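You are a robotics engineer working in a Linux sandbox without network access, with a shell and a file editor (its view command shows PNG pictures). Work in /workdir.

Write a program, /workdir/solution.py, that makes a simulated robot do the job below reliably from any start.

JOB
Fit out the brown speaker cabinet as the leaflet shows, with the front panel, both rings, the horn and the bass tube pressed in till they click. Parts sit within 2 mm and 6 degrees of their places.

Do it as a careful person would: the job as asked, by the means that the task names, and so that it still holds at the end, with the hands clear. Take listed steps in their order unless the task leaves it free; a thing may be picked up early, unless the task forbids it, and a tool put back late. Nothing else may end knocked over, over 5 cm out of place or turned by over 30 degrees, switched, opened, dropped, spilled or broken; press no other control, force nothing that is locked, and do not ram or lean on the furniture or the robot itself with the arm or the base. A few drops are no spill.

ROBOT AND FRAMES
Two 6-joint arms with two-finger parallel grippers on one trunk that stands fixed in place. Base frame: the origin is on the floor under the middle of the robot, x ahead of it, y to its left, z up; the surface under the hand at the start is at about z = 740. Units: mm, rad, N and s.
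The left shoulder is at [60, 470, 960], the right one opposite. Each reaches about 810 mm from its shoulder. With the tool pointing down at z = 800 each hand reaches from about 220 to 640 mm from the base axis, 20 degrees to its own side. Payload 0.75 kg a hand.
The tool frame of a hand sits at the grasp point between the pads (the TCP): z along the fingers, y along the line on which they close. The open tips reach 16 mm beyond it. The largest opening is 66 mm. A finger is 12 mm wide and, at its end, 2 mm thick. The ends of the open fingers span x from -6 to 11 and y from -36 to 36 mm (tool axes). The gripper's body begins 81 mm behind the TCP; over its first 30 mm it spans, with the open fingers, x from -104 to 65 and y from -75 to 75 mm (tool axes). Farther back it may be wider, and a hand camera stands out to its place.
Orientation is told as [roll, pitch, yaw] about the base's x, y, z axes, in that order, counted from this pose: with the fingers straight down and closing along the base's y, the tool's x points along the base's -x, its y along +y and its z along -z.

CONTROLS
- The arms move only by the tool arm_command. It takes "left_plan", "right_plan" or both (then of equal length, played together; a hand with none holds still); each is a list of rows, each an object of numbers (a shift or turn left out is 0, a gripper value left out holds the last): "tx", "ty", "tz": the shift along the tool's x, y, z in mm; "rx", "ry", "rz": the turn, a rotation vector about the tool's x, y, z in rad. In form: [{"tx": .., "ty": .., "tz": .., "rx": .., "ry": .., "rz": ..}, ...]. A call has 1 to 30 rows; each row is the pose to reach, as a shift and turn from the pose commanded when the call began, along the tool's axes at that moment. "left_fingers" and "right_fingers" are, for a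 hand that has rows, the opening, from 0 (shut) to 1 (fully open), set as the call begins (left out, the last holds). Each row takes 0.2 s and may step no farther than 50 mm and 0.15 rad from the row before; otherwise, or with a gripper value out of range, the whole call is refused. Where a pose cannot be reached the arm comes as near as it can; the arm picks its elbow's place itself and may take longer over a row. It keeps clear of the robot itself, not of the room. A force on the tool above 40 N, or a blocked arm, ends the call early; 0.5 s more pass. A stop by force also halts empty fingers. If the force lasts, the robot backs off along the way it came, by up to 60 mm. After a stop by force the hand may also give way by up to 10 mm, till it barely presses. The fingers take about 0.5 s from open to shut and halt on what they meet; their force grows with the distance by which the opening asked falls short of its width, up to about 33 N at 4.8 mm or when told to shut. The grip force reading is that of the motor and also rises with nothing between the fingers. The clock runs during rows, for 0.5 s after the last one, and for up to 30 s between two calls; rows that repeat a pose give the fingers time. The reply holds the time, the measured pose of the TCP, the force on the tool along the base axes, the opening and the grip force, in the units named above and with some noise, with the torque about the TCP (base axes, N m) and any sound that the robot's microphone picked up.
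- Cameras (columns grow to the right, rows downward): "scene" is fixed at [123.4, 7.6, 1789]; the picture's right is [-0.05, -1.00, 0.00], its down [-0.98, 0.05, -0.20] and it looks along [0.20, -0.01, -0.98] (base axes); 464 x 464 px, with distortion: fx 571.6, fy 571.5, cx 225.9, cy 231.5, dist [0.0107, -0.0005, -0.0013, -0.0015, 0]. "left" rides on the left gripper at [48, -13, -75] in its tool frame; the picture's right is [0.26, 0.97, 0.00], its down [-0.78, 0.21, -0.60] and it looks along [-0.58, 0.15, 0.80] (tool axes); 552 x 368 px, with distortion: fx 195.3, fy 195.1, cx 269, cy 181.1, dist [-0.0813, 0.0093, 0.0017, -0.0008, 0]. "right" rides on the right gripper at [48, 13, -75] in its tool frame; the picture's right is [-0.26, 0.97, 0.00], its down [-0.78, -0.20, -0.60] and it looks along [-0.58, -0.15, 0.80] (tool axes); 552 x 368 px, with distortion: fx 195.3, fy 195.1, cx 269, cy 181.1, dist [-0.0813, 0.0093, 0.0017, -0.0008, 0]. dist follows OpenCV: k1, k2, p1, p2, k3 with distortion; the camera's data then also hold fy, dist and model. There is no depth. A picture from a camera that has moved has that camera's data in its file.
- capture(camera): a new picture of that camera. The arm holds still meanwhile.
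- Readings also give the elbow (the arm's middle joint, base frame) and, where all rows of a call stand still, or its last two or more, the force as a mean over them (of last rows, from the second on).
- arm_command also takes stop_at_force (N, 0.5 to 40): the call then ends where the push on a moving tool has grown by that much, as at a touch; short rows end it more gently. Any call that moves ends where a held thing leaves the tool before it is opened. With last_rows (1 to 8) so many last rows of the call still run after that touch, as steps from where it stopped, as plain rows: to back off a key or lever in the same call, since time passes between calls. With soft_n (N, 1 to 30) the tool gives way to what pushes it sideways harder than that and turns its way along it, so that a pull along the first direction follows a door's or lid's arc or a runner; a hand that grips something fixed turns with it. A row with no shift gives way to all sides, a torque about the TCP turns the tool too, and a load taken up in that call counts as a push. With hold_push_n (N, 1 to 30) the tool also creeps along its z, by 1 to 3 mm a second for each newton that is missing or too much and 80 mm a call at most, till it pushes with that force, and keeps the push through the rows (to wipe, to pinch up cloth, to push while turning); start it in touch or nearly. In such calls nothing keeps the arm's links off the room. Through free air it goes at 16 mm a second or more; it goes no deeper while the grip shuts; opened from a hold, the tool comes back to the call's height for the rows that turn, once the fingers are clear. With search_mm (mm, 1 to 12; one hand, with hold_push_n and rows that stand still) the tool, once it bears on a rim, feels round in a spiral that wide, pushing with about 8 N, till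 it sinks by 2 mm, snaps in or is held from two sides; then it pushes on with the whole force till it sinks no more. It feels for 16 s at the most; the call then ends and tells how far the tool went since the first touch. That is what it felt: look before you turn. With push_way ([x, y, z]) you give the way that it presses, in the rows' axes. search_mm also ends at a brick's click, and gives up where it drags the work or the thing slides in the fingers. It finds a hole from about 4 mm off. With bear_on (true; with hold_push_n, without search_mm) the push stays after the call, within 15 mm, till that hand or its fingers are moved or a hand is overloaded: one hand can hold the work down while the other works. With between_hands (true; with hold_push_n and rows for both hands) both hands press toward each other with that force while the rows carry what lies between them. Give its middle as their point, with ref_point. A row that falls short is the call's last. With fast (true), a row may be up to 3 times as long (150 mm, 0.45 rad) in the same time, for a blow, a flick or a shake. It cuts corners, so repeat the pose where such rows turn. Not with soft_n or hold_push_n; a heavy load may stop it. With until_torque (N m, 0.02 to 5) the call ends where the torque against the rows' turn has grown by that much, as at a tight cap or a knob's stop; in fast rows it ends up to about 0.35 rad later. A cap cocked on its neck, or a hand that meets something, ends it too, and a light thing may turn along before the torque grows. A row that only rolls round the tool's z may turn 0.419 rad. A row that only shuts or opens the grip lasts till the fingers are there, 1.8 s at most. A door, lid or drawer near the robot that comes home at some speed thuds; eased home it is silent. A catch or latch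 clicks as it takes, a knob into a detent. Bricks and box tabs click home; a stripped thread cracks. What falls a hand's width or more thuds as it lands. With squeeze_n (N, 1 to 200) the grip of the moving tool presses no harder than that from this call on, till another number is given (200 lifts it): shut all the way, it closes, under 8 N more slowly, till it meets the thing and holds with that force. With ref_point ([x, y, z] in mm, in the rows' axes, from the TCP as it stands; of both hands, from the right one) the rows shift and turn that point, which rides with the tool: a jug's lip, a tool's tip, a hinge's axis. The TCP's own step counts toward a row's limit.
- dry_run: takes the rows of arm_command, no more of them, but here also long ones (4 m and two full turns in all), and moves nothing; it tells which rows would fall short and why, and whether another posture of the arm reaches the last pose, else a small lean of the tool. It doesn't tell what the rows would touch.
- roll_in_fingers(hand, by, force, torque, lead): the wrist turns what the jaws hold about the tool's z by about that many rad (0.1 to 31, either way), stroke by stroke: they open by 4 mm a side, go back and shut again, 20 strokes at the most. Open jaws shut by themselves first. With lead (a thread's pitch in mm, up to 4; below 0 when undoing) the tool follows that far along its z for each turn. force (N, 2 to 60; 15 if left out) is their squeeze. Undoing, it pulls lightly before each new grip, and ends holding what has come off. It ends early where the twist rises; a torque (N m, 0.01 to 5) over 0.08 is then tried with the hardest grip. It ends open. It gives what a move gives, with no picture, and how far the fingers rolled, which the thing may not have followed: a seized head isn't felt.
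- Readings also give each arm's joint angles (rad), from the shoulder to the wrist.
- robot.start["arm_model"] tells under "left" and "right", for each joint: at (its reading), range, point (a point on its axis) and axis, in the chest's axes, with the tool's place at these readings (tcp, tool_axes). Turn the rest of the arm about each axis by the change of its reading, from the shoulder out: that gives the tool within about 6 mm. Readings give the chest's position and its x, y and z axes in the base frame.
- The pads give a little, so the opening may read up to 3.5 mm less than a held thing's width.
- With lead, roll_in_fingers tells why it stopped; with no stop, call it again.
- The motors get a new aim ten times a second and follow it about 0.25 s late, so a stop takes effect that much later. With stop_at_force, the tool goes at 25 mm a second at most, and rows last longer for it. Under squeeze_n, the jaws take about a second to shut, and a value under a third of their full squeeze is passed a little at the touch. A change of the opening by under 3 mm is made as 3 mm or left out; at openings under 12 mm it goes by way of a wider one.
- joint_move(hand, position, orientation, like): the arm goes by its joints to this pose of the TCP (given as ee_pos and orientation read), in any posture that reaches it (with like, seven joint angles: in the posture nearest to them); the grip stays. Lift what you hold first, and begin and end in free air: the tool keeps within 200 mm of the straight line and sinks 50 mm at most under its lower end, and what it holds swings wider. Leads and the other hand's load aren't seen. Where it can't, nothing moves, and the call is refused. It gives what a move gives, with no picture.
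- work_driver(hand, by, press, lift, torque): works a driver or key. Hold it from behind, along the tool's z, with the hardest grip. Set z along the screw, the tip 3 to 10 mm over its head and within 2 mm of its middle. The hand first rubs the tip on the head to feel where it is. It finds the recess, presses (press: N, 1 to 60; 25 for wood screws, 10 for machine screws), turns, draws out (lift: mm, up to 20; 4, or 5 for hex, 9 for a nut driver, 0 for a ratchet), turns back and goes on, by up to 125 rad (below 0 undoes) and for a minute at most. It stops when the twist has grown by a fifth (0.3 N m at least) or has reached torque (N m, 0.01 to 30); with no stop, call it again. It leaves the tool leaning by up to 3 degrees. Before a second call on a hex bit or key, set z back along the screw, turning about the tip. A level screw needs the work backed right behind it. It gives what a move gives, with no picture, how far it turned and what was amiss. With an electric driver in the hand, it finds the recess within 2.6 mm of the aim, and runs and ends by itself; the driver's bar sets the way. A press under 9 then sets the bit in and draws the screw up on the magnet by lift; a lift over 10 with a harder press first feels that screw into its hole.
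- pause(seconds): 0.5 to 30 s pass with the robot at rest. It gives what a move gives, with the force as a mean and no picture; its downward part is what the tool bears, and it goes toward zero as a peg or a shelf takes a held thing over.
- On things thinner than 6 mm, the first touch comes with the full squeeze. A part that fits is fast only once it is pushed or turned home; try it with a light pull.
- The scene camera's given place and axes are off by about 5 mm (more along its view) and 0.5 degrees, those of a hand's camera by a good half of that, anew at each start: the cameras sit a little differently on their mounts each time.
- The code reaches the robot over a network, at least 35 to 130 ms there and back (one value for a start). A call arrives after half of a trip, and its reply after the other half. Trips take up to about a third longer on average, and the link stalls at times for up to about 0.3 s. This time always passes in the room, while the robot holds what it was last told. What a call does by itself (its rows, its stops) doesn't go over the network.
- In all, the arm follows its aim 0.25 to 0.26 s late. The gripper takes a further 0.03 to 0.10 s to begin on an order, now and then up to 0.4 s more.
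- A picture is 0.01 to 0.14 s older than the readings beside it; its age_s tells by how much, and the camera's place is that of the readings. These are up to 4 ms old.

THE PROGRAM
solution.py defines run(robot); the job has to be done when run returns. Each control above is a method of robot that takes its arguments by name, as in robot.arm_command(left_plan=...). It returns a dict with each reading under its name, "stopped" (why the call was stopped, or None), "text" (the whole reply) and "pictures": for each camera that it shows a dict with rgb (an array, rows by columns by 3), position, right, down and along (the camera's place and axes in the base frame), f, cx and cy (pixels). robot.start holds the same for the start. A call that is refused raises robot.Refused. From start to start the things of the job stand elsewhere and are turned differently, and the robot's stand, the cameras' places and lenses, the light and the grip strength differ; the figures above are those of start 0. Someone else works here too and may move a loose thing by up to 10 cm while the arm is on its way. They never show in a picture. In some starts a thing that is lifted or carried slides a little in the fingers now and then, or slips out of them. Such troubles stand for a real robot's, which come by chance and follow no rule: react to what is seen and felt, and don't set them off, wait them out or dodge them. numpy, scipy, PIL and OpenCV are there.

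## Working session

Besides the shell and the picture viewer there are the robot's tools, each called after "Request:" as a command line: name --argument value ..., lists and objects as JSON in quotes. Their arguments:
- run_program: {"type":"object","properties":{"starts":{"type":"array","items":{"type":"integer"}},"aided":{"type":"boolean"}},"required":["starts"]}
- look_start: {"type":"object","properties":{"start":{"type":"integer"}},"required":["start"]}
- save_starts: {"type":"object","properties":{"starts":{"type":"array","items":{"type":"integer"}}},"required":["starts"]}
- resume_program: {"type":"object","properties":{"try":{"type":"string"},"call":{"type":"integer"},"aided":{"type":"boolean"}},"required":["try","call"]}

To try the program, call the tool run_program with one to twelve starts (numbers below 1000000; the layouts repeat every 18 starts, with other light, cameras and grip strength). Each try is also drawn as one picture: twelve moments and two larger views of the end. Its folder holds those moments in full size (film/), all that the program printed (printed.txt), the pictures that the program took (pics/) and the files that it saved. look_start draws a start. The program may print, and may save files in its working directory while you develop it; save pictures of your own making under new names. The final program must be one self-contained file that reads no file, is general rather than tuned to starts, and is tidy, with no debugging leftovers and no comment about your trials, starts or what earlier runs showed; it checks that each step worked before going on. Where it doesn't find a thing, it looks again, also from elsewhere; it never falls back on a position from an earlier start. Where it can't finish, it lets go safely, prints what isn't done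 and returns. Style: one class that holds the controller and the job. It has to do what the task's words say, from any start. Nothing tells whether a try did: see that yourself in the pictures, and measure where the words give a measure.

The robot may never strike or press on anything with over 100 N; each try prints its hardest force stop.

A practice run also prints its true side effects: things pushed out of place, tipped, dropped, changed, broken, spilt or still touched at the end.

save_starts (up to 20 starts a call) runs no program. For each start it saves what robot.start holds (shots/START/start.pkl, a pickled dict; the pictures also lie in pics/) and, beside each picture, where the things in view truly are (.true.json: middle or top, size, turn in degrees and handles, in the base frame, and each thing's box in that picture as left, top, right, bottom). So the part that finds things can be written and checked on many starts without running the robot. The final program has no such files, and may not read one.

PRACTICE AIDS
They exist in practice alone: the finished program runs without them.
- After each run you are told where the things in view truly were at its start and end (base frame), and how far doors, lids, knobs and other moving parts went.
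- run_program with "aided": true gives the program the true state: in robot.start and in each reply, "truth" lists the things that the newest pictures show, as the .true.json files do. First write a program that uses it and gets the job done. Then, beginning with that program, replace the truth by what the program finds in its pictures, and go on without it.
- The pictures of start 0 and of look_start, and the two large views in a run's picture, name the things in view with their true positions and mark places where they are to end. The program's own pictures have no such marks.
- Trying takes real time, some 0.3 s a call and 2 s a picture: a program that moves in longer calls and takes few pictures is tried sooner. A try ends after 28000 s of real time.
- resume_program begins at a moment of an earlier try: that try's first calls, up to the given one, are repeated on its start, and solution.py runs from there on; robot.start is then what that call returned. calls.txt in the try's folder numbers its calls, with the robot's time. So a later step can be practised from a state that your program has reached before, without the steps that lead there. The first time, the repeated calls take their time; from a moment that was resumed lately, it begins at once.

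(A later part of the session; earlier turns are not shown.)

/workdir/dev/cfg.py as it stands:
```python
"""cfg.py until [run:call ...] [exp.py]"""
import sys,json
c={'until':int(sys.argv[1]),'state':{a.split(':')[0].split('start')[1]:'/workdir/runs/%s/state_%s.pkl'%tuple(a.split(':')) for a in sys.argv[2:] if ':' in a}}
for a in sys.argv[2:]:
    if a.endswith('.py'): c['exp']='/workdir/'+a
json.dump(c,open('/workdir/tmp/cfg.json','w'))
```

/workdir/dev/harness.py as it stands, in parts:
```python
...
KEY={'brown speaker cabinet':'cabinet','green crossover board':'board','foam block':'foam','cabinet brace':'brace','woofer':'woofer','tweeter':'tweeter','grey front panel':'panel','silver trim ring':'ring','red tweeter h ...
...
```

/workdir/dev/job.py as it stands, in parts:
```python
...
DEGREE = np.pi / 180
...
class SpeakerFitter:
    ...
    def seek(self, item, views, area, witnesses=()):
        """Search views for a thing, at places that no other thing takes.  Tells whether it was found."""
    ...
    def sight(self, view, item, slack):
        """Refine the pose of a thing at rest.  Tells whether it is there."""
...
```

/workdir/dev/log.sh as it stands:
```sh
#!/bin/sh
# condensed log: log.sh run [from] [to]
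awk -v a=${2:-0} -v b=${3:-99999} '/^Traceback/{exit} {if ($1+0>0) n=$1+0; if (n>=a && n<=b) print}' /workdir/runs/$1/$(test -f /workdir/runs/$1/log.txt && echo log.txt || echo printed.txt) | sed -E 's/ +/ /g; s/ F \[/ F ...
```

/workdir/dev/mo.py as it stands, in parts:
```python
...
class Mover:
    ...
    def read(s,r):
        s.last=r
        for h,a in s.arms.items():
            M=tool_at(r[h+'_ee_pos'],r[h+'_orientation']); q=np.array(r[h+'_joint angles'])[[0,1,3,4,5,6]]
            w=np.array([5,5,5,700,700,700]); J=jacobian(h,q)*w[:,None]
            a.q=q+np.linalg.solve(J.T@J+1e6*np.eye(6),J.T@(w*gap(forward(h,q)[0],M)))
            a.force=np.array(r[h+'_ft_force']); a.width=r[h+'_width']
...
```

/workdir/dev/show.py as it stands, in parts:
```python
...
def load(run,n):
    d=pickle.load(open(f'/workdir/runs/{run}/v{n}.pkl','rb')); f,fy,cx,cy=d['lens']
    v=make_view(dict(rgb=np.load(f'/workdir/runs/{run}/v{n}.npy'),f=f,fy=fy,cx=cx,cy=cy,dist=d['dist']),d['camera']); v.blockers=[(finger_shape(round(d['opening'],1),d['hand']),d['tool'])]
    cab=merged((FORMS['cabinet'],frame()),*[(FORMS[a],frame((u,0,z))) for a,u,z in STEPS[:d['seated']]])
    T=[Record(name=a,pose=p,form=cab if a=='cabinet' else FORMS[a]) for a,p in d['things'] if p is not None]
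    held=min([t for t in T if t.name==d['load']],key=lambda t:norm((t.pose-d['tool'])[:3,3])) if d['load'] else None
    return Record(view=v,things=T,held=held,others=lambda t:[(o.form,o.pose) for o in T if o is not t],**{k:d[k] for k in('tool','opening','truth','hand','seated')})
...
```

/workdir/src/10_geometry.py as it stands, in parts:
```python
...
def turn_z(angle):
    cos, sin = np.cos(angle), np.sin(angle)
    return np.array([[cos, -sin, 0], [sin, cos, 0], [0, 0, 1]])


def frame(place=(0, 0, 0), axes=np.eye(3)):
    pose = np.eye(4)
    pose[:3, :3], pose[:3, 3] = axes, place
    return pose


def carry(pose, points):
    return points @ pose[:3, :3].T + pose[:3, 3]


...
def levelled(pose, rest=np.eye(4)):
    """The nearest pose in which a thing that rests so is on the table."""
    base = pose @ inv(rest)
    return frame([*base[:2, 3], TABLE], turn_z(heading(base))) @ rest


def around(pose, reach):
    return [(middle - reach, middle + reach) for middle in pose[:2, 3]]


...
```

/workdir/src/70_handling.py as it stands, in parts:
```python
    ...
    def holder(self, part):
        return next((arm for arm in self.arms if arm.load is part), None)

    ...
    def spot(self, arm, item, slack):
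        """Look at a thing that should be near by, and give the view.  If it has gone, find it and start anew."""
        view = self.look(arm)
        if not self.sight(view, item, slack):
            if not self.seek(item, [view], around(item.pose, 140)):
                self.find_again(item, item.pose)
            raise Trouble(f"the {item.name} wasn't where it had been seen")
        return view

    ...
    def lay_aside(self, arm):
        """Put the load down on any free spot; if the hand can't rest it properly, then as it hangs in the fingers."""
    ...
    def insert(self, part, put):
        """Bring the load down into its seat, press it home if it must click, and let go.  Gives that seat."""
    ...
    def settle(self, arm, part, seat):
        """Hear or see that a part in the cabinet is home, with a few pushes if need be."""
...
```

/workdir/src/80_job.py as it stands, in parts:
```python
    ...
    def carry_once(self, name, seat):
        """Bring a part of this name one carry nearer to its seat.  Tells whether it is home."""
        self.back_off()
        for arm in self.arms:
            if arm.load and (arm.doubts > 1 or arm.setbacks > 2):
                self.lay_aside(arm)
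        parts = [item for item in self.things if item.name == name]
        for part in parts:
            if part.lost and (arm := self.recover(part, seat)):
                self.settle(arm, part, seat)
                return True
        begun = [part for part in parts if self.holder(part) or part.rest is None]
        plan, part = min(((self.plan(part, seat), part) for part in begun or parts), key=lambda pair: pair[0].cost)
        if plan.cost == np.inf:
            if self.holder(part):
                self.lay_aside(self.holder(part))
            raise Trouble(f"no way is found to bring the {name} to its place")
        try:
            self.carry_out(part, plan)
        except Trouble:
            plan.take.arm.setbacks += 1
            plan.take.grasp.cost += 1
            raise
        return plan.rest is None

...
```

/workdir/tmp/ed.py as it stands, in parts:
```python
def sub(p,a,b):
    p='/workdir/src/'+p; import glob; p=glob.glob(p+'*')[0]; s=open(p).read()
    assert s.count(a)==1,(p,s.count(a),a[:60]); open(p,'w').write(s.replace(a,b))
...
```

```bash
cd /workdir; cat tmp/ed.py; cat dev/build.sh; python3 - <<'E'
import sys; sys.path.insert(0,'/workdir/tmp')
from ed import *
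sub('/workdir/src/80_job.py','''                self.settle(arm, part, seat)
                return True
        begun''','''                self.settle(arm, part, seat)
                return True
            if part.rest is not None and not self.holder(part):
                part.pose = levelled(part.pose, part.rest)
        begun''')
sub('/workdir/src/80_job.py','''                self.lay_aside(self.holder(part))
            raise''','''                self.lay_aside(self.holder(part))
            else:
                part.lost = True
            raise''')
sub('/workdir/src/70_handling.py','''        if not self.sight(view, item, slack):
            if not self.seek(item, [view], around(item.pose, 140)):
''','''        if not self.sight(view, item, slack):
            if item.rest is None:
                item.lost = True
            elif not self.seek(item, [view], around(item.pose, 140)):
''')
E
sh dev/build.sh; python3 dev/cfg.py 12; cat tmp/cfg.json; grep -n "find_again(item, item.pose)" -B8 src/70*
```

```text
def sub(p,a,b):
    p='/workdir/src/'+p; import glob; p=glob.glob(p+'*')[0]; s=open(p).read()
    assert s.count(a)==1,(p,s.count(a),a[:60]); open(p,'w').write(s.replace(a,b))
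def between(p,a,z,b):
    p='/workdir/src/'+p; import glob; p=glob.glob(p+'*')[0]; s=open(p).read()
    i=s.index(a); j=s.index(z,i) if z else len(s); open(p,'w').write(s[:i]+b+s[j:])
#!/bin/sh
cd /workdir; cat src/[0-9]*.py > dev/job.py
{"until": 12, "state": {}}10-    def rise(self, arm, by):
11-        self.glide(arm, drawn_in(arm.rig, shifted(self.tool(arm), by * Z), 0), 12)
12-
13-    def spot(self, arm, item, slack):
14-        """Look at a thing that should be near by, and give the view.  If it has gone, find it and start anew."""
15-        view = self.look(arm)
16-        if not self.sight(view, item, slack):
17-            if not self.seek(item, [view], around(item.pose, 140)):
18:                self.find_again(item, item.pose)Traceback (most recent call last):
  File "<stdin>", line 3, in <module>
  File "/workdir/tmp/ed.py", line 2, in sub
    p='/workdir/src/'+p; import glob; p=glob.glob(p+'*')[0]; s=open(p).read()
                                        ~~~~~~~~~~~~~~~~^^^
IndexError: list index out of range
```

```bash
cd /workdir; python3 - <<'E'
import sys; sys.path.insert(0,'/workdir/tmp')
from ed import *
sub('80','''                self.settle(arm, part, seat)
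                return True
        begun''','''                self.settle(arm, part, seat)
                return True
            if part.rest is not None and not self.holder(part):
                part.pose = levelled(part.pose, part.rest)
        begun''')
sub('80','''                self.lay_aside(self.holder(part))
            raise''','''                self.lay_aside(self.holder(part))
            else:
                part.lost = True
            raise''')
sub('70','''        if not self.sight(view, item, slack):
            if not self.seek(item, [view], around(item.pose, 140)):
''','''        if not self.sight(view, item, slack):
            if item.rest is None:
                item.lost = True
            elif not self.seek(item, [view], around(item.pose, 140)):
''')
E
sh dev/build.sh; cat dev/sum.sh; cat dev/check.py | head -30
```

```text
#!/bin/sh
# notable lines of runs
for r in "$@"; do echo "== $r"; sh /workdir/dev/log.sh $r | grep -E "again:|GAVE|Error|^\[|push|SLID|FAIL|pictures|REFUSED|relay|False" | grep -v "snap\|click" | cut -c1-150 | head -${N:-25}; done
"""check.py RUN... : true offsets of the parts from their seats, from the last truth that shows each"""
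from dbg import *
import sys,re
from harness import KEY
for run in sys.argv[1:]:
    fs=sorted(glob.glob(f'/workdir/runs/{run}/v*.pkl'),key=lambda f:int(re.findall(r'v(\d+)',f)[-1])); last={}; way=None
    for f in fs:
        d=pickle.load(open(f,'rb')); T=d['truth']
        if not T: continue
        T=T['things'] if isinstance(T,dict) else T
        cab=[t for t in T if KEY.get(t['name'])=='cabinet']
        if not cab: continue
        C=frame([*cab[0]['centre'][:2],740],turn_z((cab[0]['yaw']+90)*DEGREE))
        for k,(name,u,z) in enumerate(STEPS):
            if d['seated']<k: continue
            c=[(carry(inv(C),np.array(t['centre'],float))-[u,0,z+(FORMS[name].high[2]+FORMS[name].low[2])/2],t) for t in T if KEY.get(t['name'])==name]
            c=[x for x in c if norm(x[0])<12]
            if c:
                o,t=min(c,key=lambda x:norm(x[0])); yaw=(t['yaw']-cab[0]['yaw']+90)%180-90 if FORMS[name].turns else 0
                last[k]=f"{name[:2]}({o[0]:.0f},{o[1]:.0f},{o[2]:.0f}"+(f" y{yaw:.0f}" if abs(yaw)>1 else '')+(f" t{t['tilt']}" if t['tilt']>1 else '')+')'
    print(run,' '.join(last.get(k,'--').replace('-0','0').replace('(0,0,0)','') for k in range(12)))
```

Request:
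run_program --starts '[90,91,93,96,100,102,106,107,110,112]' --aided true

```text
start 90: the program ran to its end; ended at 941 s after 702 calls; force stops 0; side effects: none; picture: runs/050_start90/film.png
truly, at the start (base frame, mm): brown speaker cabinet middle [386.0, 8.0, 771.0], turned -84.0 degrees; green crossover board middle [288.0, 217.0, 751.0], turned -8.0 degrees; foam block middle [556.0, 309.0, 758.0], turned 2.0 degrees; cabinet brace middle [467.0, 205.0, 768.0], turned -94.0 degrees; cabinet brace middle [515.0, 202.0, 768.0], turned -94.0 degrees; woofer middle [290.0, -226.0, 756.0], turned -108.0 degrees; woofer middle [402.0, -222.0, 756.0], turned 99.0 degrees; tweeter middle [311.0, -343.0, 752.0], turned -127.0 degrees; grey front panel middle [386.0, -129.0, 748.0], turned -94.0 degrees; silver trim ring middle [305.0, 117.0, 745.0], turned -148.0 degrees; silver trim ring middle [397.0, 106.0, 745.0], turned -86.0 degrees; red tweeter horn middle [471.0, 109.0, 747.0], turned -95.0 degrees; black bass tube middle [380.0, 209.0, 754.0], turned 141.0 degrees; speaker leaflet middle [620.0, 26.0, 887.0], turned -93.0 degrees; orange scrap tray middle [445.0, -350.0, 751.0], turned -90.0 degrees; corroded phone board middle [456.0, -440.0, 755.0], turned -90.0 degrees
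truly, at the end (base frame, mm): brown speaker cabinet middle [387.0, 7.0, 771.0], turned -84.0 degrees; woofer middle [452.0, 14.0, 804.0], turned -19.0 degrees; woofer middle [350.0, 3.0, 804.0], turned 114.0 degrees; tweeter middle [401.0, 9.0, 812.0], turned -26.0 degrees; grey front panel middle [387.0, 7.0, 804.0], turned -84.0 degrees; silver trim ring middle [350.0, 4.0, 817.0], turned -113.0 degrees; silver trim ring middle [452.0, 14.0, 817.0], turned -52.0 degrees; red tweeter horn middle [401.0, 9.0, 819.0], turned -60.0 degrees; black bass tube middle [302.0, -2.0, 798.0], turned -64.0 degrees; blue capacitor middle [305.0, 565.0, 756.0], turned -55.0 degrees; black keypad middle [418.0, -545.0, 783.0], turned -90.0 degrees; blue capacitor middle [305.0, 510.0, 756.0], turned -140.0 degrees; red front cover middle [445.0, -545.0, 780.0], turned -90.0 degrees; radio module middle [375.0, 540.0, 748.0], turned -96.0 degrees; red fuse middle [310.0, 445.0, 756.0], turned -90.0 degrees; small phone screen middle [467.0, -545.0, 782.0], turned -90.0 degrees
Trying again: the tweeter has slid in the fingers.
Trying again: the woofer has slipped out of the fingers.
Trying again: the horn has slid in the fingers.
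 702   942s pictures 111 real 1326 cpu 118 MB 384

start 91: the program ran to its end; ended at 1166 s after 834 calls; force stops 0; side effects: none; picture: runs/050_start91/film.png
truly, at the start (base frame, mm): brown speaker cabinet middle [404.0, -158.0, 771.0], turned -94.0 degrees; green crossover board middle [326.0, 110.0, 751.0], turned -36.0 degrees; foam block middle [403.0, 51.0, 758.0], turned -66.0 degrees; cabinet brace middle [461.0, 40.0, 768.0], turned -90.0 degrees; cabinet brace middle [509.0, 40.0, 768.0], turned -90.0 degrees; woofer middle [320.0, -409.0, 756.0], turned 57.0 degrees; woofer middle [414.0, -375.0, 756.0], turned 90.0 degrees; tweeter middle [582.0, -308.0, 752.0], turned -97.0 degrees; grey front panel middle [390.0, -273.0, 748.0], turned -87.0 degrees; silver trim ring middle [329.0, -50.0, 745.0], turned -95.0 degrees; silver trim ring middle [414.0, -40.0, 745.0], turned -84.0 degrees; red tweeter horn middle [497.0, -71.0, 747.0], turned -87.0 degrees; black bass tube middle [488.0, 127.0, 754.0], turned 176.0 degrees; brace stand middle [485.0, 40.0, 748.0], turned -90.0 degrees; black heat sink middle [375.0, 245.0, 758.0], turned -82.0 degrees; speaker leaflet middle [604.0, -49.0, 887.0], turned -90.0 degrees
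truly, at the end (base frame, mm): brown speaker cabinet middle [404.0, -160.0, 771.0], turned -94.0 degrees; woofer middle [468.0, -164.0, 804.0], turned 82.0 degrees; woofer middle [367.0, -158.0, 804.0], turned 118.0 degrees; tweeter middle [418.0, -160.0, 812.0], turned -132.0 degrees; grey front panel middle [404.0, -160.0, 804.0], turned -93.0 degrees; silver trim ring middle [367.0, -157.0, 817.0], turned -139.0 degrees; silver trim ring middle [469.0, -163.0, 817.0], turned -116.0 degrees; red tweeter horn middle [418.0, -160.0, 819.0], turned 122.0 degrees; black bass tube middle [318.0, -155.0, 798.0], turned 50.0 degrees; black keypad middle [418.0, -695.0, 783.0], turned -90.0 degrees; red front cover middle [445.0, -695.0, 780.0], turned -90.0 degrees; corroded phone board middle [456.0, -590.0, 755.0], turned -90.0 degrees; blue board rest middle [455.0, -590.0, 746.0], turned -90.0 degrees; small phone screen middle [467.0, -695.0, 782.0], turned -90.0 degrees; orange scrap tray middle [445.0, -500.0, 751.0], turned -90.0 degrees; phone holder middle [445.0, -695.0, 762.0], turned -90.0 degrees
Trying again: the fingers missed the brace.
Trying again: the foam wasn't where it had been seen.
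Trying again: the foam has slid in the fingers.
 834  1166s pictures 127 real 1568 cpu 151 MB 438

start 93: the program ran to its end; ended at 1002 s after 700 calls; force stops 0; side effects: none; picture: runs/050_start93/film.png
truly, at the start (base frame, mm): brown speaker cabinet middle [427.0, -9.0, 771.0], turned -91.0 degrees; green crossover board middle [363.0, 205.0, 751.0], turned -172.0 degrees; foam block middle [299.0, 267.0, 758.0], turned -96.0 degrees; cabinet brace middle [485.0, 229.0, 768.0], turned -82.0 degrees; cabinet brace middle [532.0, 236.0, 768.0], turned -82.0 degrees; woofer middle [380.0, -250.0, 756.0], turned 68.0 degrees; woofer middle [495.0, -265.0, 756.0], turned 95.0 degrees; tweeter middle [289.0, -254.0, 752.0], turned -166.0 degrees; grey front panel middle [395.0, -135.0, 748.0], turned -78.0 degrees; silver trim ring middle [295.0, 81.0, 745.0], turned -98.0 degrees; silver trim ring middle [390.0, 122.0, 745.0], turned -101.0 degrees; red tweeter horn middle [468.0, 134.0, 747.0], turned -111.0 degrees; black bass tube middle [295.0, 178.0, 754.0], turned 102.0 degrees; brace stand middle [508.0, 232.0, 748.0], turned -82.0 degrees; black heat sink middle [375.0, 395.0, 758.0], turned -82.0 degrees; speaker leaflet middle [631.0, 30.0, 887.0], turned -90.0 degrees
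truly, at the end (base frame, mm): brown speaker cabinet middle [426.0, -13.0, 771.0], turned -91.0 degrees; woofer middle [389.0, -12.0, 804.0], turned 82.0 degrees; woofer middle [491.0, -14.0, 804.0], turned 177.0 degrees; tweeter middle [441.0, -13.0, 812.0], turned -80.0 degrees; grey front panel middle [426.0, -13.0, 804.0], turned -91.0 degrees; silver trim ring middle [491.0, -14.0, 817.0], turned -60.0 degrees; silver trim ring middle [389.0, -12.0, 817.0], turned -86.0 degrees; red tweeter horn middle [440.0, -13.0, 819.0], turned -102.0 degrees; black bass tube middle [340.0, -11.0, 798.0], turned 88.0 degrees; blue capacitor middle [305.0, 565.0, 756.0], turned -55.0 degrees; blue capacitor middle [305.0, 510.0, 756.0], turned -140.0 degrees; black keypad middle [418.0, -545.0, 783.0], turned -90.0 degrees; radio module middle [375.0, 540.0, 748.0], turned -96.0 degrees; red front cover middle [445.0, -545.0, 780.0], turned -90.0 degrees; red fuse middle [310.0, 445.0, 756.0], turned -90.0 degrees; small phone screen middle [467.0, -545.0, 782.0], turned -90.0 degrees
Trying again: the tweeter has slid in the fingers.
 700  1002s pictures 107 real 1336 cpu 119 MB 387

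start 96: the program ran to its end; ended at 1177 s after 839 calls; force stops 0; side effects: none; picture: runs/050_start96/film.png
truly, at the start (base frame, mm): brown speaker cabinet middle [495.0, -159.0, 771.0], turned -92.0 degrees; green crossover board middle [448.0, 48.0, 751.0], turned 62.0 degrees; foam block middle [392.0, 144.0, 758.0], turned 161.0 degrees; cabinet brace middle [524.0, 91.0, 768.0], turned -108.0 degrees; cabinet brace middle [570.0, 76.0, 768.0], turned -108.0 degrees; woofer middle [579.0, -351.0, 756.0], turned -48.0 degrees; woofer middle [415.0, -367.0, 756.0], turned -173.0 degrees; tweeter middle [494.0, -346.0, 752.0], turned 90.0 degrees; grey front panel middle [523.0, -252.0, 748.0], turned -91.0 degrees; silver trim ring middle [394.0, -51.0, 745.0], turned -83.0 degrees; silver trim ring middle [520.0, -36.0, 745.0], turned 178.0 degrees; red tweeter horn middle [606.0, -17.0, 747.0], turned -92.0 degrees; black bass tube middle [562.0, 184.0, 754.0], turned 0.0 degrees; black heat sink middle [475.0, 245.0, 758.0], turned -82.0 degrees; red fuse middle [410.0, 295.0, 756.0], turned -90.0 degrees; fuse stand middle [410.0, 295.0, 746.0], turned -90.0 degrees
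truly, at the end (base frame, mm): brown speaker cabinet middle [497.0, -156.0, 771.0], turned -92.0 degrees; woofer middle [562.0, -159.0, 804.0], turned -66.0 degrees; woofer middle [460.0, -155.0, 804.0], turned -150.0 degrees; tweeter middle [510.0, -157.0, 812.0], turned 122.0 degrees; grey front panel middle [497.0, -156.0, 804.0], turned -92.0 degrees; silver trim ring middle [460.0, -155.0, 817.0], turned -105.0 degrees; silver trim ring middle [562.0, -159.0, 817.0], turned 173.0 degrees; red tweeter horn middle [511.0, -157.0, 819.0], turned 170.0 degrees; black bass tube middle [411.0, -153.0, 798.0], turned 81.0 degrees; black keypad middle [518.0, -695.0, 783.0], turned -90.0 degrees; blue capacitor middle [405.0, 360.0, 756.0], turned -140.0 degrees; red front cover middle [545.0, -695.0, 780.0], turned -90.0 degrees; radio module middle [475.0, 390.0, 748.0], turned -96.0 degrees; corroded phone board middle [556.0, -590.0, 755.0], turned -90.0 degrees; phone holder middle [545.0, -695.0, 762.0], turned -90.0 degrees; blue board rest middle [555.0, -590.0, 746.0], turned -90.0 degrees
Trying again: the tweeter has slipped out of the fingers.
 839  1177s pictures 134 real 1538 cpu 147 MB 416

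start 100: the program ran to its end; ended at 1097 s after 779 calls; force stops 0; side effects: none; picture: runs/050_start100/film.png
truly, at the start (base frame, mm): brown speaker cabinet middle [421.0, -96.0, 771.0], turned -82.0 degrees; green crossover board middle [340.0, 191.0, 751.0], turned 58.0 degrees; foam block middle [330.0, 112.0, 758.0], turned 158.0 degrees; cabinet brace middle [420.0, 134.0, 768.0], turned -109.0 degrees; cabinet brace middle [466.0, 118.0, 768.0], turned -109.0 degrees; woofer middle [622.0, -360.0, 756.0], turned 114.0 degrees; woofer middle [393.0, -287.0, 756.0], turned -110.0 degrees; tweeter middle [388.0, -360.0, 752.0], turned -69.0 degrees; grey front panel middle [401.0, -203.0, 748.0], turned -93.0 degrees; silver trim ring middle [299.0, 35.0, 745.0], turned -102.0 degrees; silver trim ring middle [389.0, 33.0, 745.0], turned -69.0 degrees; red tweeter horn middle [475.0, 47.0, 747.0], turned -75.0 degrees; black bass tube middle [291.0, 265.0, 754.0], turned -30.0 degrees; black heat sink middle [375.0, 295.0, 758.0], turned -82.0 degrees; brace stand middle [443.0, 126.0, 748.0], turned -109.0 degrees; red fuse middle [310.0, 345.0, 756.0], turned -90.0 degrees
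truly, at the end (base frame, mm): brown speaker cabinet middle [421.0, -98.0, 771.0], turned -83.0 degrees; woofer middle [486.0, -90.0, 804.0], turned 90.0 degrees; woofer middle [384.0, -102.0, 804.0], turned -91.0 degrees; tweeter middle [435.0, -96.0, 812.0], turned -43.0 degrees; grey front panel middle [421.0, -98.0, 804.0], turned -82.0 degrees; silver trim ring middle [384.0, -103.0, 817.0], turned -115.0 degrees; silver trim ring middle [486.0, -89.0, 817.0], turned -96.0 degrees; red tweeter horn middle [435.0, -96.0, 819.0], turned -128.0 degrees; black bass tube middle [336.0, -109.0, 798.0], turned -65.0 degrees; black keypad middle [418.0, -645.0, 783.0], turned -90.0 degrees; blue capacitor middle [305.0, 465.0, 756.0], turned -55.0 degrees; red front cover middle [445.0, -645.0, 780.0], turned -90.0 degrees; small phone screen middle [467.0, -645.0, 782.0], turned -90.0 degrees; phone holder middle [445.0, -645.0, 762.0], turned -90.0 degrees; corroded phone board middle [456.0, -540.0, 755.0], turned -90.0 degrees; blue capacitor middle [305.0, 410.0, 756.0], turned -140.0 degrees
Trying again: the panel wasn't where it had been seen.
 779  1096s pictures 125 real 1456 cpu 137 MB 446

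start 102: the program ran to its end; ended at 1091 s after 758 calls; force stops 0; side effects: none; picture: runs/050_start102/film.png
truly, at the start (base frame, mm): brown speaker cabinet middle [481.0, -108.0, 771.0], turned -88.0 degrees; green crossover board middle [402.0, 191.0, 751.0], turned -170.0 degrees; foam block middle [467.0, 162.0, 758.0], turned 171.0 degrees; cabinet brace middle [547.0, 88.0, 768.0], turned -87.0 degrees; cabinet brace middle [595.0, 90.0, 768.0], turned -87.0 degrees; woofer middle [457.0, -327.0, 756.0], turned -6.0 degrees; woofer middle [546.0, -290.0, 756.0], turned -149.0 degrees; tweeter middle [648.0, -357.0, 752.0], turned -68.0 degrees; grey front panel middle [518.0, -205.0, 748.0], turned -92.0 degrees; silver trim ring middle [391.0, -12.0, 745.0], turned -1.0 degrees; silver trim ring middle [489.0, 4.0, 745.0], turned -65.0 degrees; red tweeter horn middle [570.0, -15.0, 747.0], turned -77.0 degrees; black bass tube middle [407.0, 72.0, 754.0], turned -3.0 degrees; speaker leaflet middle [723.0, -79.0, 887.0], turned -93.0 degrees; orange scrap tray middle [545.0, -450.0, 751.0], turned -90.0 degrees; black heat sink middle [475.0, 295.0, 758.0], turned -82.0 degrees
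truly, at the end (base frame, mm): brown speaker cabinet middle [482.0, -105.0, 771.0], turned -89.0 degrees; woofer middle [445.0, -106.0, 804.0], turned 14.0 degrees; woofer middle [547.0, -105.0, 804.0], turned -131.0 degrees; tweeter middle [496.0, -105.0, 812.0], turned 47.0 degrees; grey front panel middle [482.0, -105.0, 804.0], turned -89.0 degrees; silver trim ring middle [445.0, -106.0, 817.0], turned -25.0 degrees; silver trim ring middle [547.0, -104.0, 817.0], turned -71.0 degrees; red tweeter horn middle [496.0, -105.0, 819.0], turned -72.0 degrees; black bass tube middle [396.0, -107.0, 798.0], turned 83.0 degrees; blue capacitor middle [405.0, 410.0, 756.0], turned -140.0 degrees; black keypad middle [518.0, -645.0, 783.0], turned -90.0 degrees; radio module middle [475.0, 440.0, 748.0], turned -96.0 degrees; red front cover middle [545.0, -645.0, 780.0], turned -90.0 degrees; red fuse middle [410.0, 345.0, 756.0], turned -90.0 degrees; phone holder middle [545.0, -645.0, 762.0], turned -90.0 degrees; small phone screen middle [567.0, -645.0, 782.0], turned -90.0 degrees
Trying again: the foam has slid in the fingers.
 758  1091s pictures 119 real 1459 cpu 116 MB 441

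start 106: the program ran to its end; ended at 1241 s after 856 calls; force stops 0; side effects: none; picture: runs/050_start106/film.png
truly, at the start (base frame, mm): brown speaker cabinet middle [479.0, -50.0, 771.0], turned -86.0 degrees; green crossover board middle [566.0, 267.0, 751.0], turned -50.0 degrees; foam block middle [436.0, 124.0, 758.0], turned 176.0 degrees; cabinet brace middle [511.0, 172.0, 768.0], turned -125.0 degrees; cabinet brace middle [550.0, 144.0, 768.0], turned -125.0 degrees; woofer middle [353.0, -336.0, 756.0], turned -159.0 degrees; woofer middle [643.0, -304.0, 756.0], turned 175.0 degrees; tweeter middle [507.0, -309.0, 752.0], turned 138.0 degrees; grey front panel middle [429.0, -186.0, 748.0], turned -115.0 degrees; silver trim ring middle [354.0, 66.0, 745.0], turned -69.0 degrees; silver trim ring middle [448.0, 45.0, 745.0], turned -89.0 degrees; red tweeter horn middle [530.0, 46.0, 747.0], turned 125.0 degrees; black bass tube middle [416.0, 217.0, 754.0], turned 38.0 degrees; black heat sink middle [425.0, 345.0, 758.0], turned -82.0 degrees; brace stand middle [530.0, 158.0, 748.0], turned -125.0 degrees; red fuse middle [360.0, 395.0, 756.0], turned -90.0 degrees
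truly, at the end (base frame, mm): brown speaker cabinet middle [478.0, -52.0, 771.0], turned -87.0 degrees; woofer middle [441.0, -54.0, 804.0], turned -134.0 degrees; woofer middle [542.0, -48.0, 804.0], turned -146.0 degrees; tweeter middle [492.0, -51.0, 812.0], turned 123.0 degrees; grey front panel middle [478.0, -52.0, 804.0], turned -87.0 degrees; silver trim ring middle [441.0, -54.0, 817.0], turned -83.0 degrees; silver trim ring middle [543.0, -48.0, 817.0], turned -77.0 degrees; red tweeter horn middle [492.0, -51.0, 819.0], turned 135.0 degrees; black bass tube middle [392.0, -56.0, 798.0], turned 63.0 degrees; black keypad middle [468.0, -595.0, 783.0], turned -90.0 degrees; blue capacitor middle [355.0, 460.0, 756.0], turned -140.0 degrees; red front cover middle [495.0, -595.0, 780.0], turned -90.0 degrees; radio module middle [425.0, 490.0, 748.0], turned -96.0 degrees; small phone screen middle [517.0, -595.0, 782.0], turned -90.0 degrees; red fuse middle [360.0, 395.0, 756.0], turned -90.0 degrees; phone holder middle [495.0, -595.0, 762.0], turned -90.0 degrees
Trying again: the foam has slid in the fingers.
Trying again: the board isn't home.
Trying again: the left arm was stopped on its way.
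 856  1241s pictures 132 real 1586 cpu 140 MB 420

start 107: the program ran to its end; ended at 992 s after 754 calls; force stops 0; side effects: none; picture: runs/050_start107/film.png
truly, at the start (base frame, mm): brown speaker cabinet middle [378.0, -92.0, 771.0], turned -85.0 degrees; green crossover board middle [352.0, 93.0, 751.0], turned 63.0 degrees; foam block middle [317.0, 176.0, 758.0], turned -72.0 degrees; cabinet brace middle [450.0, 79.0, 768.0], turned -83.0 degrees; cabinet brace middle [498.0, 85.0, 768.0], turned -83.0 degrees; woofer middle [522.0, -320.0, 756.0], turned -86.0 degrees; woofer middle [387.0, -332.0, 756.0], turned -120.0 degrees; tweeter middle [296.0, -323.0, 752.0], turned -39.0 degrees; grey front panel middle [380.0, -234.0, 748.0], turned -97.0 degrees; silver trim ring middle [303.0, 20.0, 745.0], turned -86.0 degrees; silver trim ring middle [384.0, 14.0, 745.0], turned -80.0 degrees; red tweeter horn middle [474.0, 6.0, 747.0], turned -115.0 degrees; black bass tube middle [404.0, 211.0, 754.0], turned -26.0 degrees; black heat sink middle [375.0, 295.0, 758.0], turned -82.0 degrees; brace stand middle [474.0, 82.0, 748.0], turned -83.0 degrees; red fuse middle [310.0, 345.0, 756.0], turned -90.0 degrees
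truly, at the end (base frame, mm): brown speaker cabinet middle [372.0, -89.0, 771.0], turned -83.0 degrees; woofer middle [437.0, -82.0, 804.0], turned -112.0 degrees; woofer middle [336.0, -93.0, 804.0], turned -93.0 degrees; tweeter middle [387.0, -87.0, 812.0], turned -25.0 degrees; grey front panel middle [372.0, -89.0, 804.0], turned -83.0 degrees; silver trim ring middle [336.0, -94.0, 817.0], turned -137.0 degrees; silver trim ring middle [437.0, -82.0, 817.0], turned -41.0 degrees; red tweeter horn middle [386.0, -88.0, 819.0], turned -1.0 degrees; black bass tube middle [287.0, -99.0, 798.0], turned -85.0 degrees; black keypad middle [418.0, -645.0, 783.0], turned -90.0 degrees; red front cover middle [445.0, -645.0, 780.0], turned -90.0 degrees; small phone screen middle [467.0, -645.0, 782.0], turned -90.0 degrees; phone holder middle [445.0, -645.0, 762.0], turned -90.0 degrees; corroded phone board middle [456.0, -540.0, 755.0], turned -90.0 degrees; blue board rest middle [455.0, -540.0, 746.0], turned -90.0 degrees; orange scrap tray middle [445.0, -450.0, 751.0], turned -90.0 degrees
Trying again: the foam has slid in the fingers.
Trying again: the tweeter has slid in the fingers.
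Trying again: the tweeter has slid in the fingers.
Trying again: the ring has slid in the fingers.
Trying again: the ring has slid in the fingers.
 754   992s pictures 120 real 1468 cpu 143 MB 483

start 110: the program ran to its end; ended at 962 s after 714 calls; force stops 0; side effects: none; picture: runs/050_start110/film.png
truly, at the start (base frame, mm): brown speaker cabinet middle [401.0, -48.0, 771.0], turned -91.0 degrees; green crossover board middle [348.0, 176.0, 751.0], turned -110.0 degrees; foam block middle [361.0, 248.0, 758.0], turned 1.0 degrees; cabinet brace middle [459.0, 137.0, 768.0], turned -101.0 degrees; cabinet brace middle [506.0, 128.0, 768.0], turned -101.0 degrees; woofer middle [281.0, -343.0, 756.0], turned -43.0 degrees; woofer middle [500.0, -309.0, 756.0], turned 167.0 degrees; tweeter middle [333.0, -252.0, 752.0], turned -8.0 degrees; grey front panel middle [416.0, -151.0, 748.0], turned -82.0 degrees; silver trim ring middle [299.0, 86.0, 745.0], turned -78.0 degrees; silver trim ring middle [391.0, 53.0, 745.0], turned -92.0 degrees; red tweeter horn middle [465.0, 41.0, 747.0], turned 95.0 degrees; black bass tube middle [464.0, 276.0, 754.0], turned -49.0 degrees; speaker leaflet middle [622.0, -64.0, 887.0], turned -93.0 degrees; orange scrap tray middle [445.0, -400.0, 751.0], turned -90.0 degrees; black heat sink middle [375.0, 345.0, 758.0], turned -82.0 degrees
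truly, at the end (base frame, mm): brown speaker cabinet middle [403.0, -49.0, 771.0], turned -92.0 degrees; woofer middle [467.0, -51.0, 804.0], turned 76.0 degrees; woofer middle [366.0, -48.0, 804.0], turned -138.0 degrees; tweeter middle [417.0, -50.0, 812.0], turned 1.0 degrees; grey front panel middle [403.0, -49.0, 804.0], turned -92.0 degrees; silver trim ring middle [366.0, -48.0, 817.0], turned -100.0 degrees; silver trim ring middle [468.0, -51.0, 817.0], turned 156.0 degrees; red tweeter horn middle [417.0, -50.0, 819.0], turned 112.0 degrees; black bass tube middle [317.0, -47.0, 798.0], turned -62.0 degrees; blue capacitor middle [305.0, 515.0, 756.0], turned -55.0 degrees; black keypad middle [418.0, -595.0, 783.0], turned -90.0 degrees; blue capacitor middle [305.0, 460.0, 756.0], turned -140.0 degrees; red front cover middle [445.0, -595.0, 780.0], turned -90.0 degrees; radio module middle [375.0, 490.0, 748.0], turned -96.0 degrees; mixer chassis middle [375.0, 680.0, 764.0], turned -90.0 degrees; small phone screen middle [467.0, -595.0, 782.0], turned -90.0 degrees
 714   962s pictures 108 real 1294 cpu 109 MB 421

start 112: the program ran to its end; ended at 1059 s after 733 calls; force stops 0; side effects: none; picture: runs/050_start112/film.png
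truly, at the start (base frame, mm): brown speaker cabinet middle [408.0, -143.0, 771.0], turned -93.0 degrees; green crossover board middle [298.0, 31.0, 751.0], turned -49.0 degrees; foam block middle [535.0, 155.0, 758.0], turned -144.0 degrees; cabinet brace middle [477.0, 61.0, 768.0], turned -99.0 degrees; cabinet brace middle [524.0, 53.0, 768.0], turned -99.0 degrees; woofer middle [293.0, -350.0, 756.0], turned 70.0 degrees; woofer middle [519.0, -353.0, 756.0], turned -142.0 degrees; tweeter middle [326.0, -419.0, 752.0], turned 106.0 degrees; grey front panel middle [429.0, -266.0, 748.0], turned -88.0 degrees; silver trim ring middle [322.0, -45.0, 745.0], turned -94.0 degrees; silver trim ring middle [421.0, -33.0, 745.0], turned 65.0 degrees; red tweeter horn middle [518.0, -40.0, 747.0], turned 96.0 degrees; black bass tube middle [395.0, 80.0, 754.0], turned -109.0 degrees; speaker leaflet middle [631.0, -120.0, 887.0], turned -90.0 degrees; black heat sink middle [375.0, 245.0, 758.0], turned -82.0 degrees; red fuse middle [310.0, 295.0, 756.0], turned -90.0 degrees
truly, at the end (base frame, mm): brown speaker cabinet middle [408.0, -141.0, 771.0], turned -93.0 degrees; woofer middle [371.0, -139.0, 804.0], turned 81.0 degrees; woofer middle [473.0, -145.0, 804.0], turned -169.0 degrees; tweeter middle [422.0, -142.0, 812.0], turned 136.0 degrees; grey front panel middle [408.0, -141.0, 804.0], turned -93.0 degrees; silver trim ring middle [371.0, -139.0, 817.0], turned -135.0 degrees; silver trim ring middle [473.0, -145.0, 817.0], turned 34.0 degrees; red tweeter horn middle [422.0, -142.0, 819.0], turned -112.0 degrees; black bass tube middle [322.0, -137.0, 798.0], turned -78.0 degrees; black keypad middle [418.0, -695.0, 783.0], turned -90.0 degrees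; red front cover middle [445.0, -695.0, 780.0], turned -90.0 degrees; corroded phone board middle [456.0, -590.0, 755.0], turned -90.0 degrees; small phone screen middle [467.0, -695.0, 782.0], turned -90.0 degrees; blue board rest middle [455.0, -590.0, 746.0], turned -90.0 degrees; phone holder middle [445.0, -695.0, 762.0], turned -90.0 degrees; orange scrap tray middle [445.0, -500.0, 751.0], turned -90.0 degrees
 733  1058s pictures 115 real 1450 cpu 125 MB 440
```

```bash
cd /workdir/dev; export OMP_NUM_THREADS=1; python3 check.py $(cd ../runs; ls -d 050*); for r in ../runs/050*; do echo $r clicks $(grep -c "heard: snap" $r/log.txt); done; cd ..; N=14 sh dev/sum.sh 050_start91 050_start106 050_start107 050_start90 050_start96| cut -c1-140
```

```text
050_start100 br(0,-1,0) br(0,1,0) fo bo(1,1,0) pa tw wo(0,1,1) wo(0,0,1) ho ri ri(1,1,0) tu(0,-1,2)
050_start102 br(0,-1,0) br(1,0,0) fo(-1,0,0) bo pa tw wo(0,0,1) wo(0,-1,1) ho ri ri tu(0,1,2)
050_start106 br br(0,1,0) fo(0,-1,0) bo pa tw wo(0,0,1) wo(-1,1,1) ho ri ri(0,1,0) tu(0,1,2)
050_start107 br(1,0,0) br fo(1,0,0) bo(1,0,0) pa tw(1,0,0) wo(1,0,1) wo(0,-1,1) ho(0,-1,0) ri(1,-1,0) ri(0,-1,0) tu(0,0,2)
050_start110 br br(0,1,0) fo(-1,0,0) bo(-1,-1,0) pa tw wo(0,1,1) wo(-1,1,1) ho ri(0,1,0) ri(0,1,0) tu(0,0,2)
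050_start112 br br fo(0,-1,0) bo pa tw wo(0,0,1) wo(0,-1,1) ho ri ri(0,-1,0) tu(0,-1,2)
050_start90 br br(0,-1,0) fo(1,-2,0) bo pa tw(0,1,0) wo(0,0,1) wo(0,0,1) ho(0,1,0) ri(0,1,0) ri tu(0,0,2)
050_start91 br br(0,1,0) fo(-1,2,0) bo(-1,1,0) pa tw(0,1,0) wo(0,-1,1) wo(-1,0,1) ho(0,1,0) ri ri(0,2,0) tu(0,0,2)
050_start93 br(0,1,0) br(0,1,0) fo(0,1,0) bo pa tw(1,0,0) wo(0,-1,1) wo(0,0,1) ho ri ri tu(0,0,2)
050_start96 br br fo(-1,0,0) bo(0,-1,0) pa tw(-1,-1,0) wo(0,0,1) wo(0,-1,1) ho(0,-1,0) ri ri(0,-1,0) tu(0,0,2)
../runs/050_start100 clicks 5
../runs/050_start102 clicks 5
../runs/050_start106 clicks 5
../runs/050_start107 clicks 5
../runs/050_start110 clicks 5
../runs/050_start112 clicks 6
../runs/050_start90 clicks 5
../runs/050_start91 clicks 5
../runs/050_start93 clicks 5
../runs/050_start96 clicks 5
== 050_start91
57 plan brace 13 left w58 tilt 12 drop 0 relay [293 20] (3s)
108 plan brace 13 left w58 tilt 12 drop 0 relay [285 4] (2s)
Trying again: the fingers missed the brace.
127 plan brace 13.2 left w58 tilt 18 drop 0 relay [285 20] (2s)
145 load SLID q85/95 [0.1 0.1 0.3][0.3 -0.8 0.1] w57.6 T[507 37 792] y-90 t0 z[768, 816]
209 sight foam FAIL q0.06 n122 [0 0 0][0 0 0] T[417 112 758] y-71 t0 z[740, 776]
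Trying again: the foam wasn't where it had been seen.
209 plan foam 15.1 left w38 tilt 0 drop 0 relay [301 20] (1s)
228 load SLID q60/66/71/68 [-1 -0.5 -0.2][0.3 -0.5 0.3] w29.8 T[285 28 799] y-89 t1 z[780, 818]
261 load SLID q67/75 [0.4 0.3 -0.1][0.1 -0.7 0.3] w29.8 T[475 -161 856] y-93 t0 z[838, 874]
276 load SLID q66/72 [1.1 0 -1.2][0.1 1.3 -0.3] w29.8 T[476 -163 777] y-93 t0 z[759, 795]
Trying again: the foam has slid in the fingers.
300 push
321 plan board 7.9 left w23 tilt 0 drop 0 relay [309 20] (1s)
== 050_start106
58 plan brace 12.5 left w58 tilt 6 drop 0 relay [332.8 -19.5] (2s)
79 load SLID q65/75 [1 0.1 0][0.3 1.8 0.1] w4.8 T[410 -53 854] y-87 t0 z[830, 877]
84 load SLID q66/73 [-1 -0.2 -0.1][0.6 -2.3 0] w4.8 T[414 -54 833] y-86 t2 z[809, 857]
100 plan brace 14 left w6 tilt 6 drop 0 relay [332.8 -19.1] (1s)
114 load SLID q80/87 [0.3 0.3 0][0 0.1 0.3] w5.3 T[548 147 798] y-124 t1 z[775, 822]
118 load SLID q79/84 [-0.3 0.1 1.9][0.5 0.2 0.1] w5.3 T[323 -13 814] y91 t1 z[790, 837]
146 load SLID q70/87 [0.1 0.5 0.1][-0.4 -0.5 0.4] w4.8 T[321 -8 782] y91 t0 z[759, 806]
175 plan foam 24.5 left w38 tilt 0 drop 0 relay [348.8 131.7] (2s)
226 load SLID q54/61/52/61 [1.4 0.8 -2.2][0 1.7 1.1] w29.6 T[336 136 775] y105 t1 z[757, 794]
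Trying again: the foam has slid in the fingers.
228 plan foam 24.8 right w38 tilt 31 drop 0 relay [356.8 -252.3] (3s)
262 load SLID q60/71 [0 0.1 1.6][-0.9 -0.8 -0.1] w29.6 T[547 -44 848] y-86 t1 z[830, 866]
272 load SLID q63/70 [1.3 0.1 -1][0.4 1.8 0.4] w29.6 T[548 -44 792] y-87 t1 z[773, 810]
278 push
== 050_start107
74 load SLID q63/75 [-0.4 0.5 0.4][0.2 0 0.5] w5.2 T[451 80 792] y-83 t1 z[768, 815]
132 load SLID q72/81 [-1.7 0.4 1][0.2 -1.2 0.2] w4.8 T[498 85 795] y-82 t1 z[772, 819]
165 plan foam 16.3 left w48 tilt 0 drop 0 relay [285.8 70.1] (2s)
182 load SLID q77/82 [-0.2 -0.4 -0.9][1.1 -0.7 0.7] w38.5 T[319 174 784] y-72 t0 z[766, 802]
214 load SLID q38/77 [-2.1 1.1 -0.9][-0.5 -0.9 0] w30.8 T[285 77 780] y-149 t1 z[762, 799]
Trying again: the foam has slid in the fingers.
263 push
285 sight tube FAIL q0.49 n123 [0 0 0][0 0 0] T[404 211 754] y-26 t84 z[736, 771]
285 seek tube 1 False
300 load SLID q65/75 [-0.8 0.1 -0.2][1.9 -2 0.1] w21.5 T[352 92 778] y63 t1 z[766, 789]
316 load SLID q53/62/58/60/32/53/26/26 [0.1 0.2 -0.8][-1.7 -0.3 0.7] w21.5 T[362 -95 786] y-84 t2 z[773, 798]
348 load SLID q63/77 [0 0.5 0][0.1 0.1 0.1] w58.2 T[380 -233 773] y-96 t0 z[765, 782]
364 push
406 load SLID q44/54/50/48/52/45/30/40 [-1.1 -0.3 2.7][0.1 7.2 0] w30.2 T[391 -90 834] y-22 t1 z[822, 846]
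== 050_start90
69 load SLID q68/83 [0.1 -0.8 -0.5][0.7 0 0] w5.4 T[466 206 789] y-94 t1 z[765, 812]
131 load SLID q56/63/55/61/58/33/50/46 [-0.4 0.1 -0.6][-0.6 -0.4 0.5] w5.4 T[423 14 858] y-84 t1 z[834, 881]
175 load SLID q58/77 [-0.1 -0.6 -1][0.2 3.7 -0.9] w29.7 T[555 308 785] y3 t0 z[766, 803]
192 load SLID q65/75 [0.1 0 -0.6][-0.4 -3.3 0.1] w29.7 T[457 17 781] y-84 t3 z[762, 801]
225 load SLID q58/65/65/65/48/42/38/31 [-0.2 -0.3 -0.3][-0.5 -1.4 0.4] w21.3 T[290 214 782] y-8 t1 z[771, 794]
290 push
328 load SLID q25/78 [0.3 0 6][0.2 0.1 0] w30.3 T[397 6 840] y-25 t1 z[828, 852]
Trying again: the tweeter has slid in the fingers.
[423] stopped in row 4 (right hand): the held thing left the tool; the commanded pose is now the measured one stopped in row 4 (right hand):
Trying again: the woofer has slipped out of the fingers.
490 load SLID q11/72 [-5.5 -0.5 0.3][1.1 0.4 -0.1] w36.9 T[474 104 773] y-93 t0 z[766, 780]
Trying again: the horn has slid in the fingers.
536 load SLID q55/60/60/56/60/47/26/30 [-0.5 -0.2 -0.9][1 0.5 0] w57.6 T[347 8 848] y-113 t2 z[842, 855]
554 press False [0.1 -0.1 2.5][0 0.4 0.3] [-0.7 1.5 10]z827.8 [-1.5 0.1 14.6]z827.7 [-1.1 1 21.1]z827.6 [1.5 -1 29.4]z827.5 [-2 4.6 31.8]z82
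== 050_start96
58 plan brace 13.7 left w58 tilt 18 drop 0 relay [376.9 36] (2s)
58 plan brace 9.3 left w6 tilt 12 drop 0 relay [368.9 36] (1s)
74 load SLID q78/86 [0.4 -0.2 -0.6][1.2 0 -0.2] w5.4 T[527 90 792] y-109 t1 z[769, 816]
76 load SLID q72/78 [-0.7 0.2 0.6][-0.1 -1.2 0.5] w5.4 T[377 27 811] y-91 t1 z[787, 835]
87 plan brace 14.3 left w58 tilt 24 drop 0 relay [456.9 -20] (2s)
107 load SLID q56/74 [1.8 0.2 2.8][-0.2 0.4 -0.2] w4.8 T[431 -155 859] y-92 t1 z[835, 883]
131 plan brace 14 left w58 tilt 18 drop 0 relay [368.9 36] (2s)
148 load SLID q74/82 [0.1 0.4 0.3][0.3 0.5 0.1] w57.3 T[573 74 802] y-108 t1 z[779, 826]
208 plan foam 17.1 left w38 tilt 0 drop 0 relay [376.9 36] (1s)
261 load SLID q60/69 [-1.3 -0.3 1.7][0.5 -0.5 0.8] w29.4 T[381 27 785] y89 t0 z[767, 803]
276 load SLID q62/68 [1.1 0.1 -2][0.1 1.3 -0.8] w29.4 T[566 -162 783] y89 t2 z[764, 802]
282 push
316 load SLID q68/79 [-0.7 -0.5 0.5][0.9 -3.1 -0.2] w22.5 T[450 47 777] y62 t1 z[766, 789]
375 load SLID q55/64/64/65/29/68/16/29 [-0.5 0.7 0.2][-0.1 -0.2 -0.1] w15.9 T[521 -253 772] y-91 t0 z[764, 781]
```

```bash
cd /workdir/dev; export OMP_NUM_THREADS=1; cat > foamacc.py <<'E'
from dbg import *
import sys,re
from harness import KEY
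for run in sys.argv[1:]:
    fs=sorted(glob.glob(f'/workdir/runs/{run}/v*.pkl'),key=lambda f:int(re.findall(r'v(\d+)',f)[-1])); out={'foam':[], 'board':[]}; seen=set(); yaws=[]
    for f in fs:
        d=pickle.load(open(f,'rb')); T=d['truth']
        if not T or d['seated']<3: continue
        T=T['things'] if isinstance(T,dict) else T
        by=lambda n:[t for t in T if KEY.get(t['name'])==n]
        if not by('cabinet'): continue
        cab=by('cabinet')[0]; key=str([(t['centre'],t['yaw']) for n in('cabinet','foam','brace') for t in by(n)])
        if key in seen: continue
        seen.add(key)
        C=frame([*cab['centre'][:2],740],turn_z((cab['yaw']+90)*DEGREE))
        # refine the yaw with braces
        A=[[1,0],[0,1/(.29*DEGREE)*.29]]; b=[0,0]
        for t in by('brace'):
            o=carry(inv(C),np.array(t['centre'],float)); A.append([.7,.7*o[0]]); b.append(.7*o[1])
        dy,dth=np.linalg.lstsq(np.array(A),np.array(b))[0]
        for n,u in(('foam',71.6),('board',-15.3)):
            for t in by(n):
                o=carry(inv(C),np.array(t['centre'],float))-[u,dy+dth*u,0]
                if norm(o[:2])<8 and o[2]<35: out[n].append([*o[:2],(t['yaw']-cab['yaw']+90)%180-90])
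    L=[l for l in open(f'/workdir/runs/{run}/log.txt').read().split('STATE 2 foam')[-1].split('STATE 3 board')[0].split('\n') if 'seated' in l]
    print(run,*[f"{n} n{len(v)} {np.mean(v,0).round(1) if v else ''}" for n,v in out.items()],'| seen',len(L),L and re.findall(r'\[.*?\]\[.*?\]',L[-1])[:1])
E
python3 foamacc.py $(cd ../runs; ls -d 044* 048* 050*) 2>&1 | cut -c1-170
```

```text
044_start38 foam n0  board n0  | seen 2 ['[-0.1 -0.7 0.1][0.3 0.3 0.4]']
044_start40 foam n0  board n0  | seen 0 []
044_start47 foam n3 [ 0.5 -0.4 -0.7] board n2 [ 0.3 -0.1  0. ] | seen 2 ['[-0.1 -0.3 -0.4][0.1 -0.4 -0.1]']
044_start50 foam n8 [ 0.1 -0.7  0. ] board n7 [-0.4 -0.2  0. ] | seen 1 ['[0.0 -0.6 -0.1][-0.1 0.0 -0.2]']
048_start55 foam n6 [1.1 0.  1. ] board n5 [0.1 0.2 0. ] | seen 3 ['[1.2 0.5 -0.2][-0.0 -0.2 0.7]']
048_start57 foam n8 [0.1 0.8 0.4] board n7 [ 0.  -0.3  0.1] | seen 1 ['[-0.4 0.6 -0.4][-0.1 -0.0 0.2]']
048_start59 foam n8 [ 0.5  0.4 -2. ] board n7 [ 0.2 -0.5  0. ] | seen 2 ['[1.0 0.1 -0.2][0.0 -0.2 -1.5]']
048_start60 foam n3 [ 0.5 -0.8  1. ] board n2 [ 0.3 -0.2  0. ] | seen 3 ['[0.8 -0.8 -0.3][0.1 -0.5 0.5]']
048_start61 foam n5 [-0.1  1.3  0.4] board n3 [-0.8 -0.2 -0.3] | seen 2 ['[-0.0 1.1 -0.5][-0.0 -0.4 0.2]']
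048_start62 foam n3 [-0.6 -0.6  0. ] board n2 [0.3 0.9 0. ] | seen 1 ['[-0.6 -0.4 -0.4][0.1 -0.0 -0.2]']
048_start67 foam n7 [0.4 0.4 1.1] board n5 [-0.7 -0.4  0. ] | seen 2 ['[0.5 0.6 -0.0][0.1 -0.3 1.4]']
048_start69 foam n3 [ 0.1 -0.5  0. ] board n2 [ 0.3 -0.2  0. ] | seen 3 ['[-0.1 -0.3 0.1][-0.3 0.1 -0.4]']
050_start100 foam n6 [-0.7 -0.2 -0.2] board n5 [0.6 0.6 0. ] | seen 2 ['[-0.9 -0.1 -0.5][0.2 0.0 -0.9]']
050_start102 foam n7 [-0.6  0.2  0. ] board n6 [0.1 0.3 0. ] | seen 2 ['[-0.7 0.5 -0.5][-0.0 -0.2 -0.2]']
050_start106 foam n8 [ 0.4 -0.4 -0.1] board n6 [ 0.1 -1.2 -0.5] | seen 2 ['[0.4 -1.0 -0.4][-0.0 0.2 -0.5]']
050_start107 foam n10 [ 0.5  0.3 -0.1] board n9 [ 0.7 -0.4 -0.1] | seen 2 ['[-0.1 0.9 0.3][0.2 -0.2 -0.0]']
050_start110 foam n8 [-0.6 -0.8  0.5] board n7 [-0.3 -0.6  0. ] | seen 1 ['[-0.7 -0.6 0.2][-0.2 -0.1 0.6]']
050_start112 foam n3 [-0.8 -1.1  0. ] board n2 [-0.2  0.4  0. ] | seen 3 ['[-0.6 -0.7 -0.5][0.2 -1.8 -0.2]']
050_start90 foam n9 [ 0.7 -1.2  0. ] board n7 [-0.1 -0.5  0. ] | seen 1 ['[0.1 -1.0 0.3][0.1 -0.0 -0.1]']
050_start91 foam n7 [-0.3  0.6 -0.9] board n6 [0.1 0.5 0.2] | seen 2 ['[-0.6 0.7 0.1][-0.1 0.3 -0.2]']
050_start93 foam n6 [-0.1  0.5  0. ] board n5 [ 0.1 -0.4  0. ] | seen 3 ['[-0.1 0.0 0.3][0.1 -0.0 0.3]']
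050_start96 foam n5 [0.  0.1 0. ] board n4 [ 0.  -0.3  0. ] | seen 2 ['[-0.1 0.8 -0.7][-0.1 -0.4 -0.1]']
```

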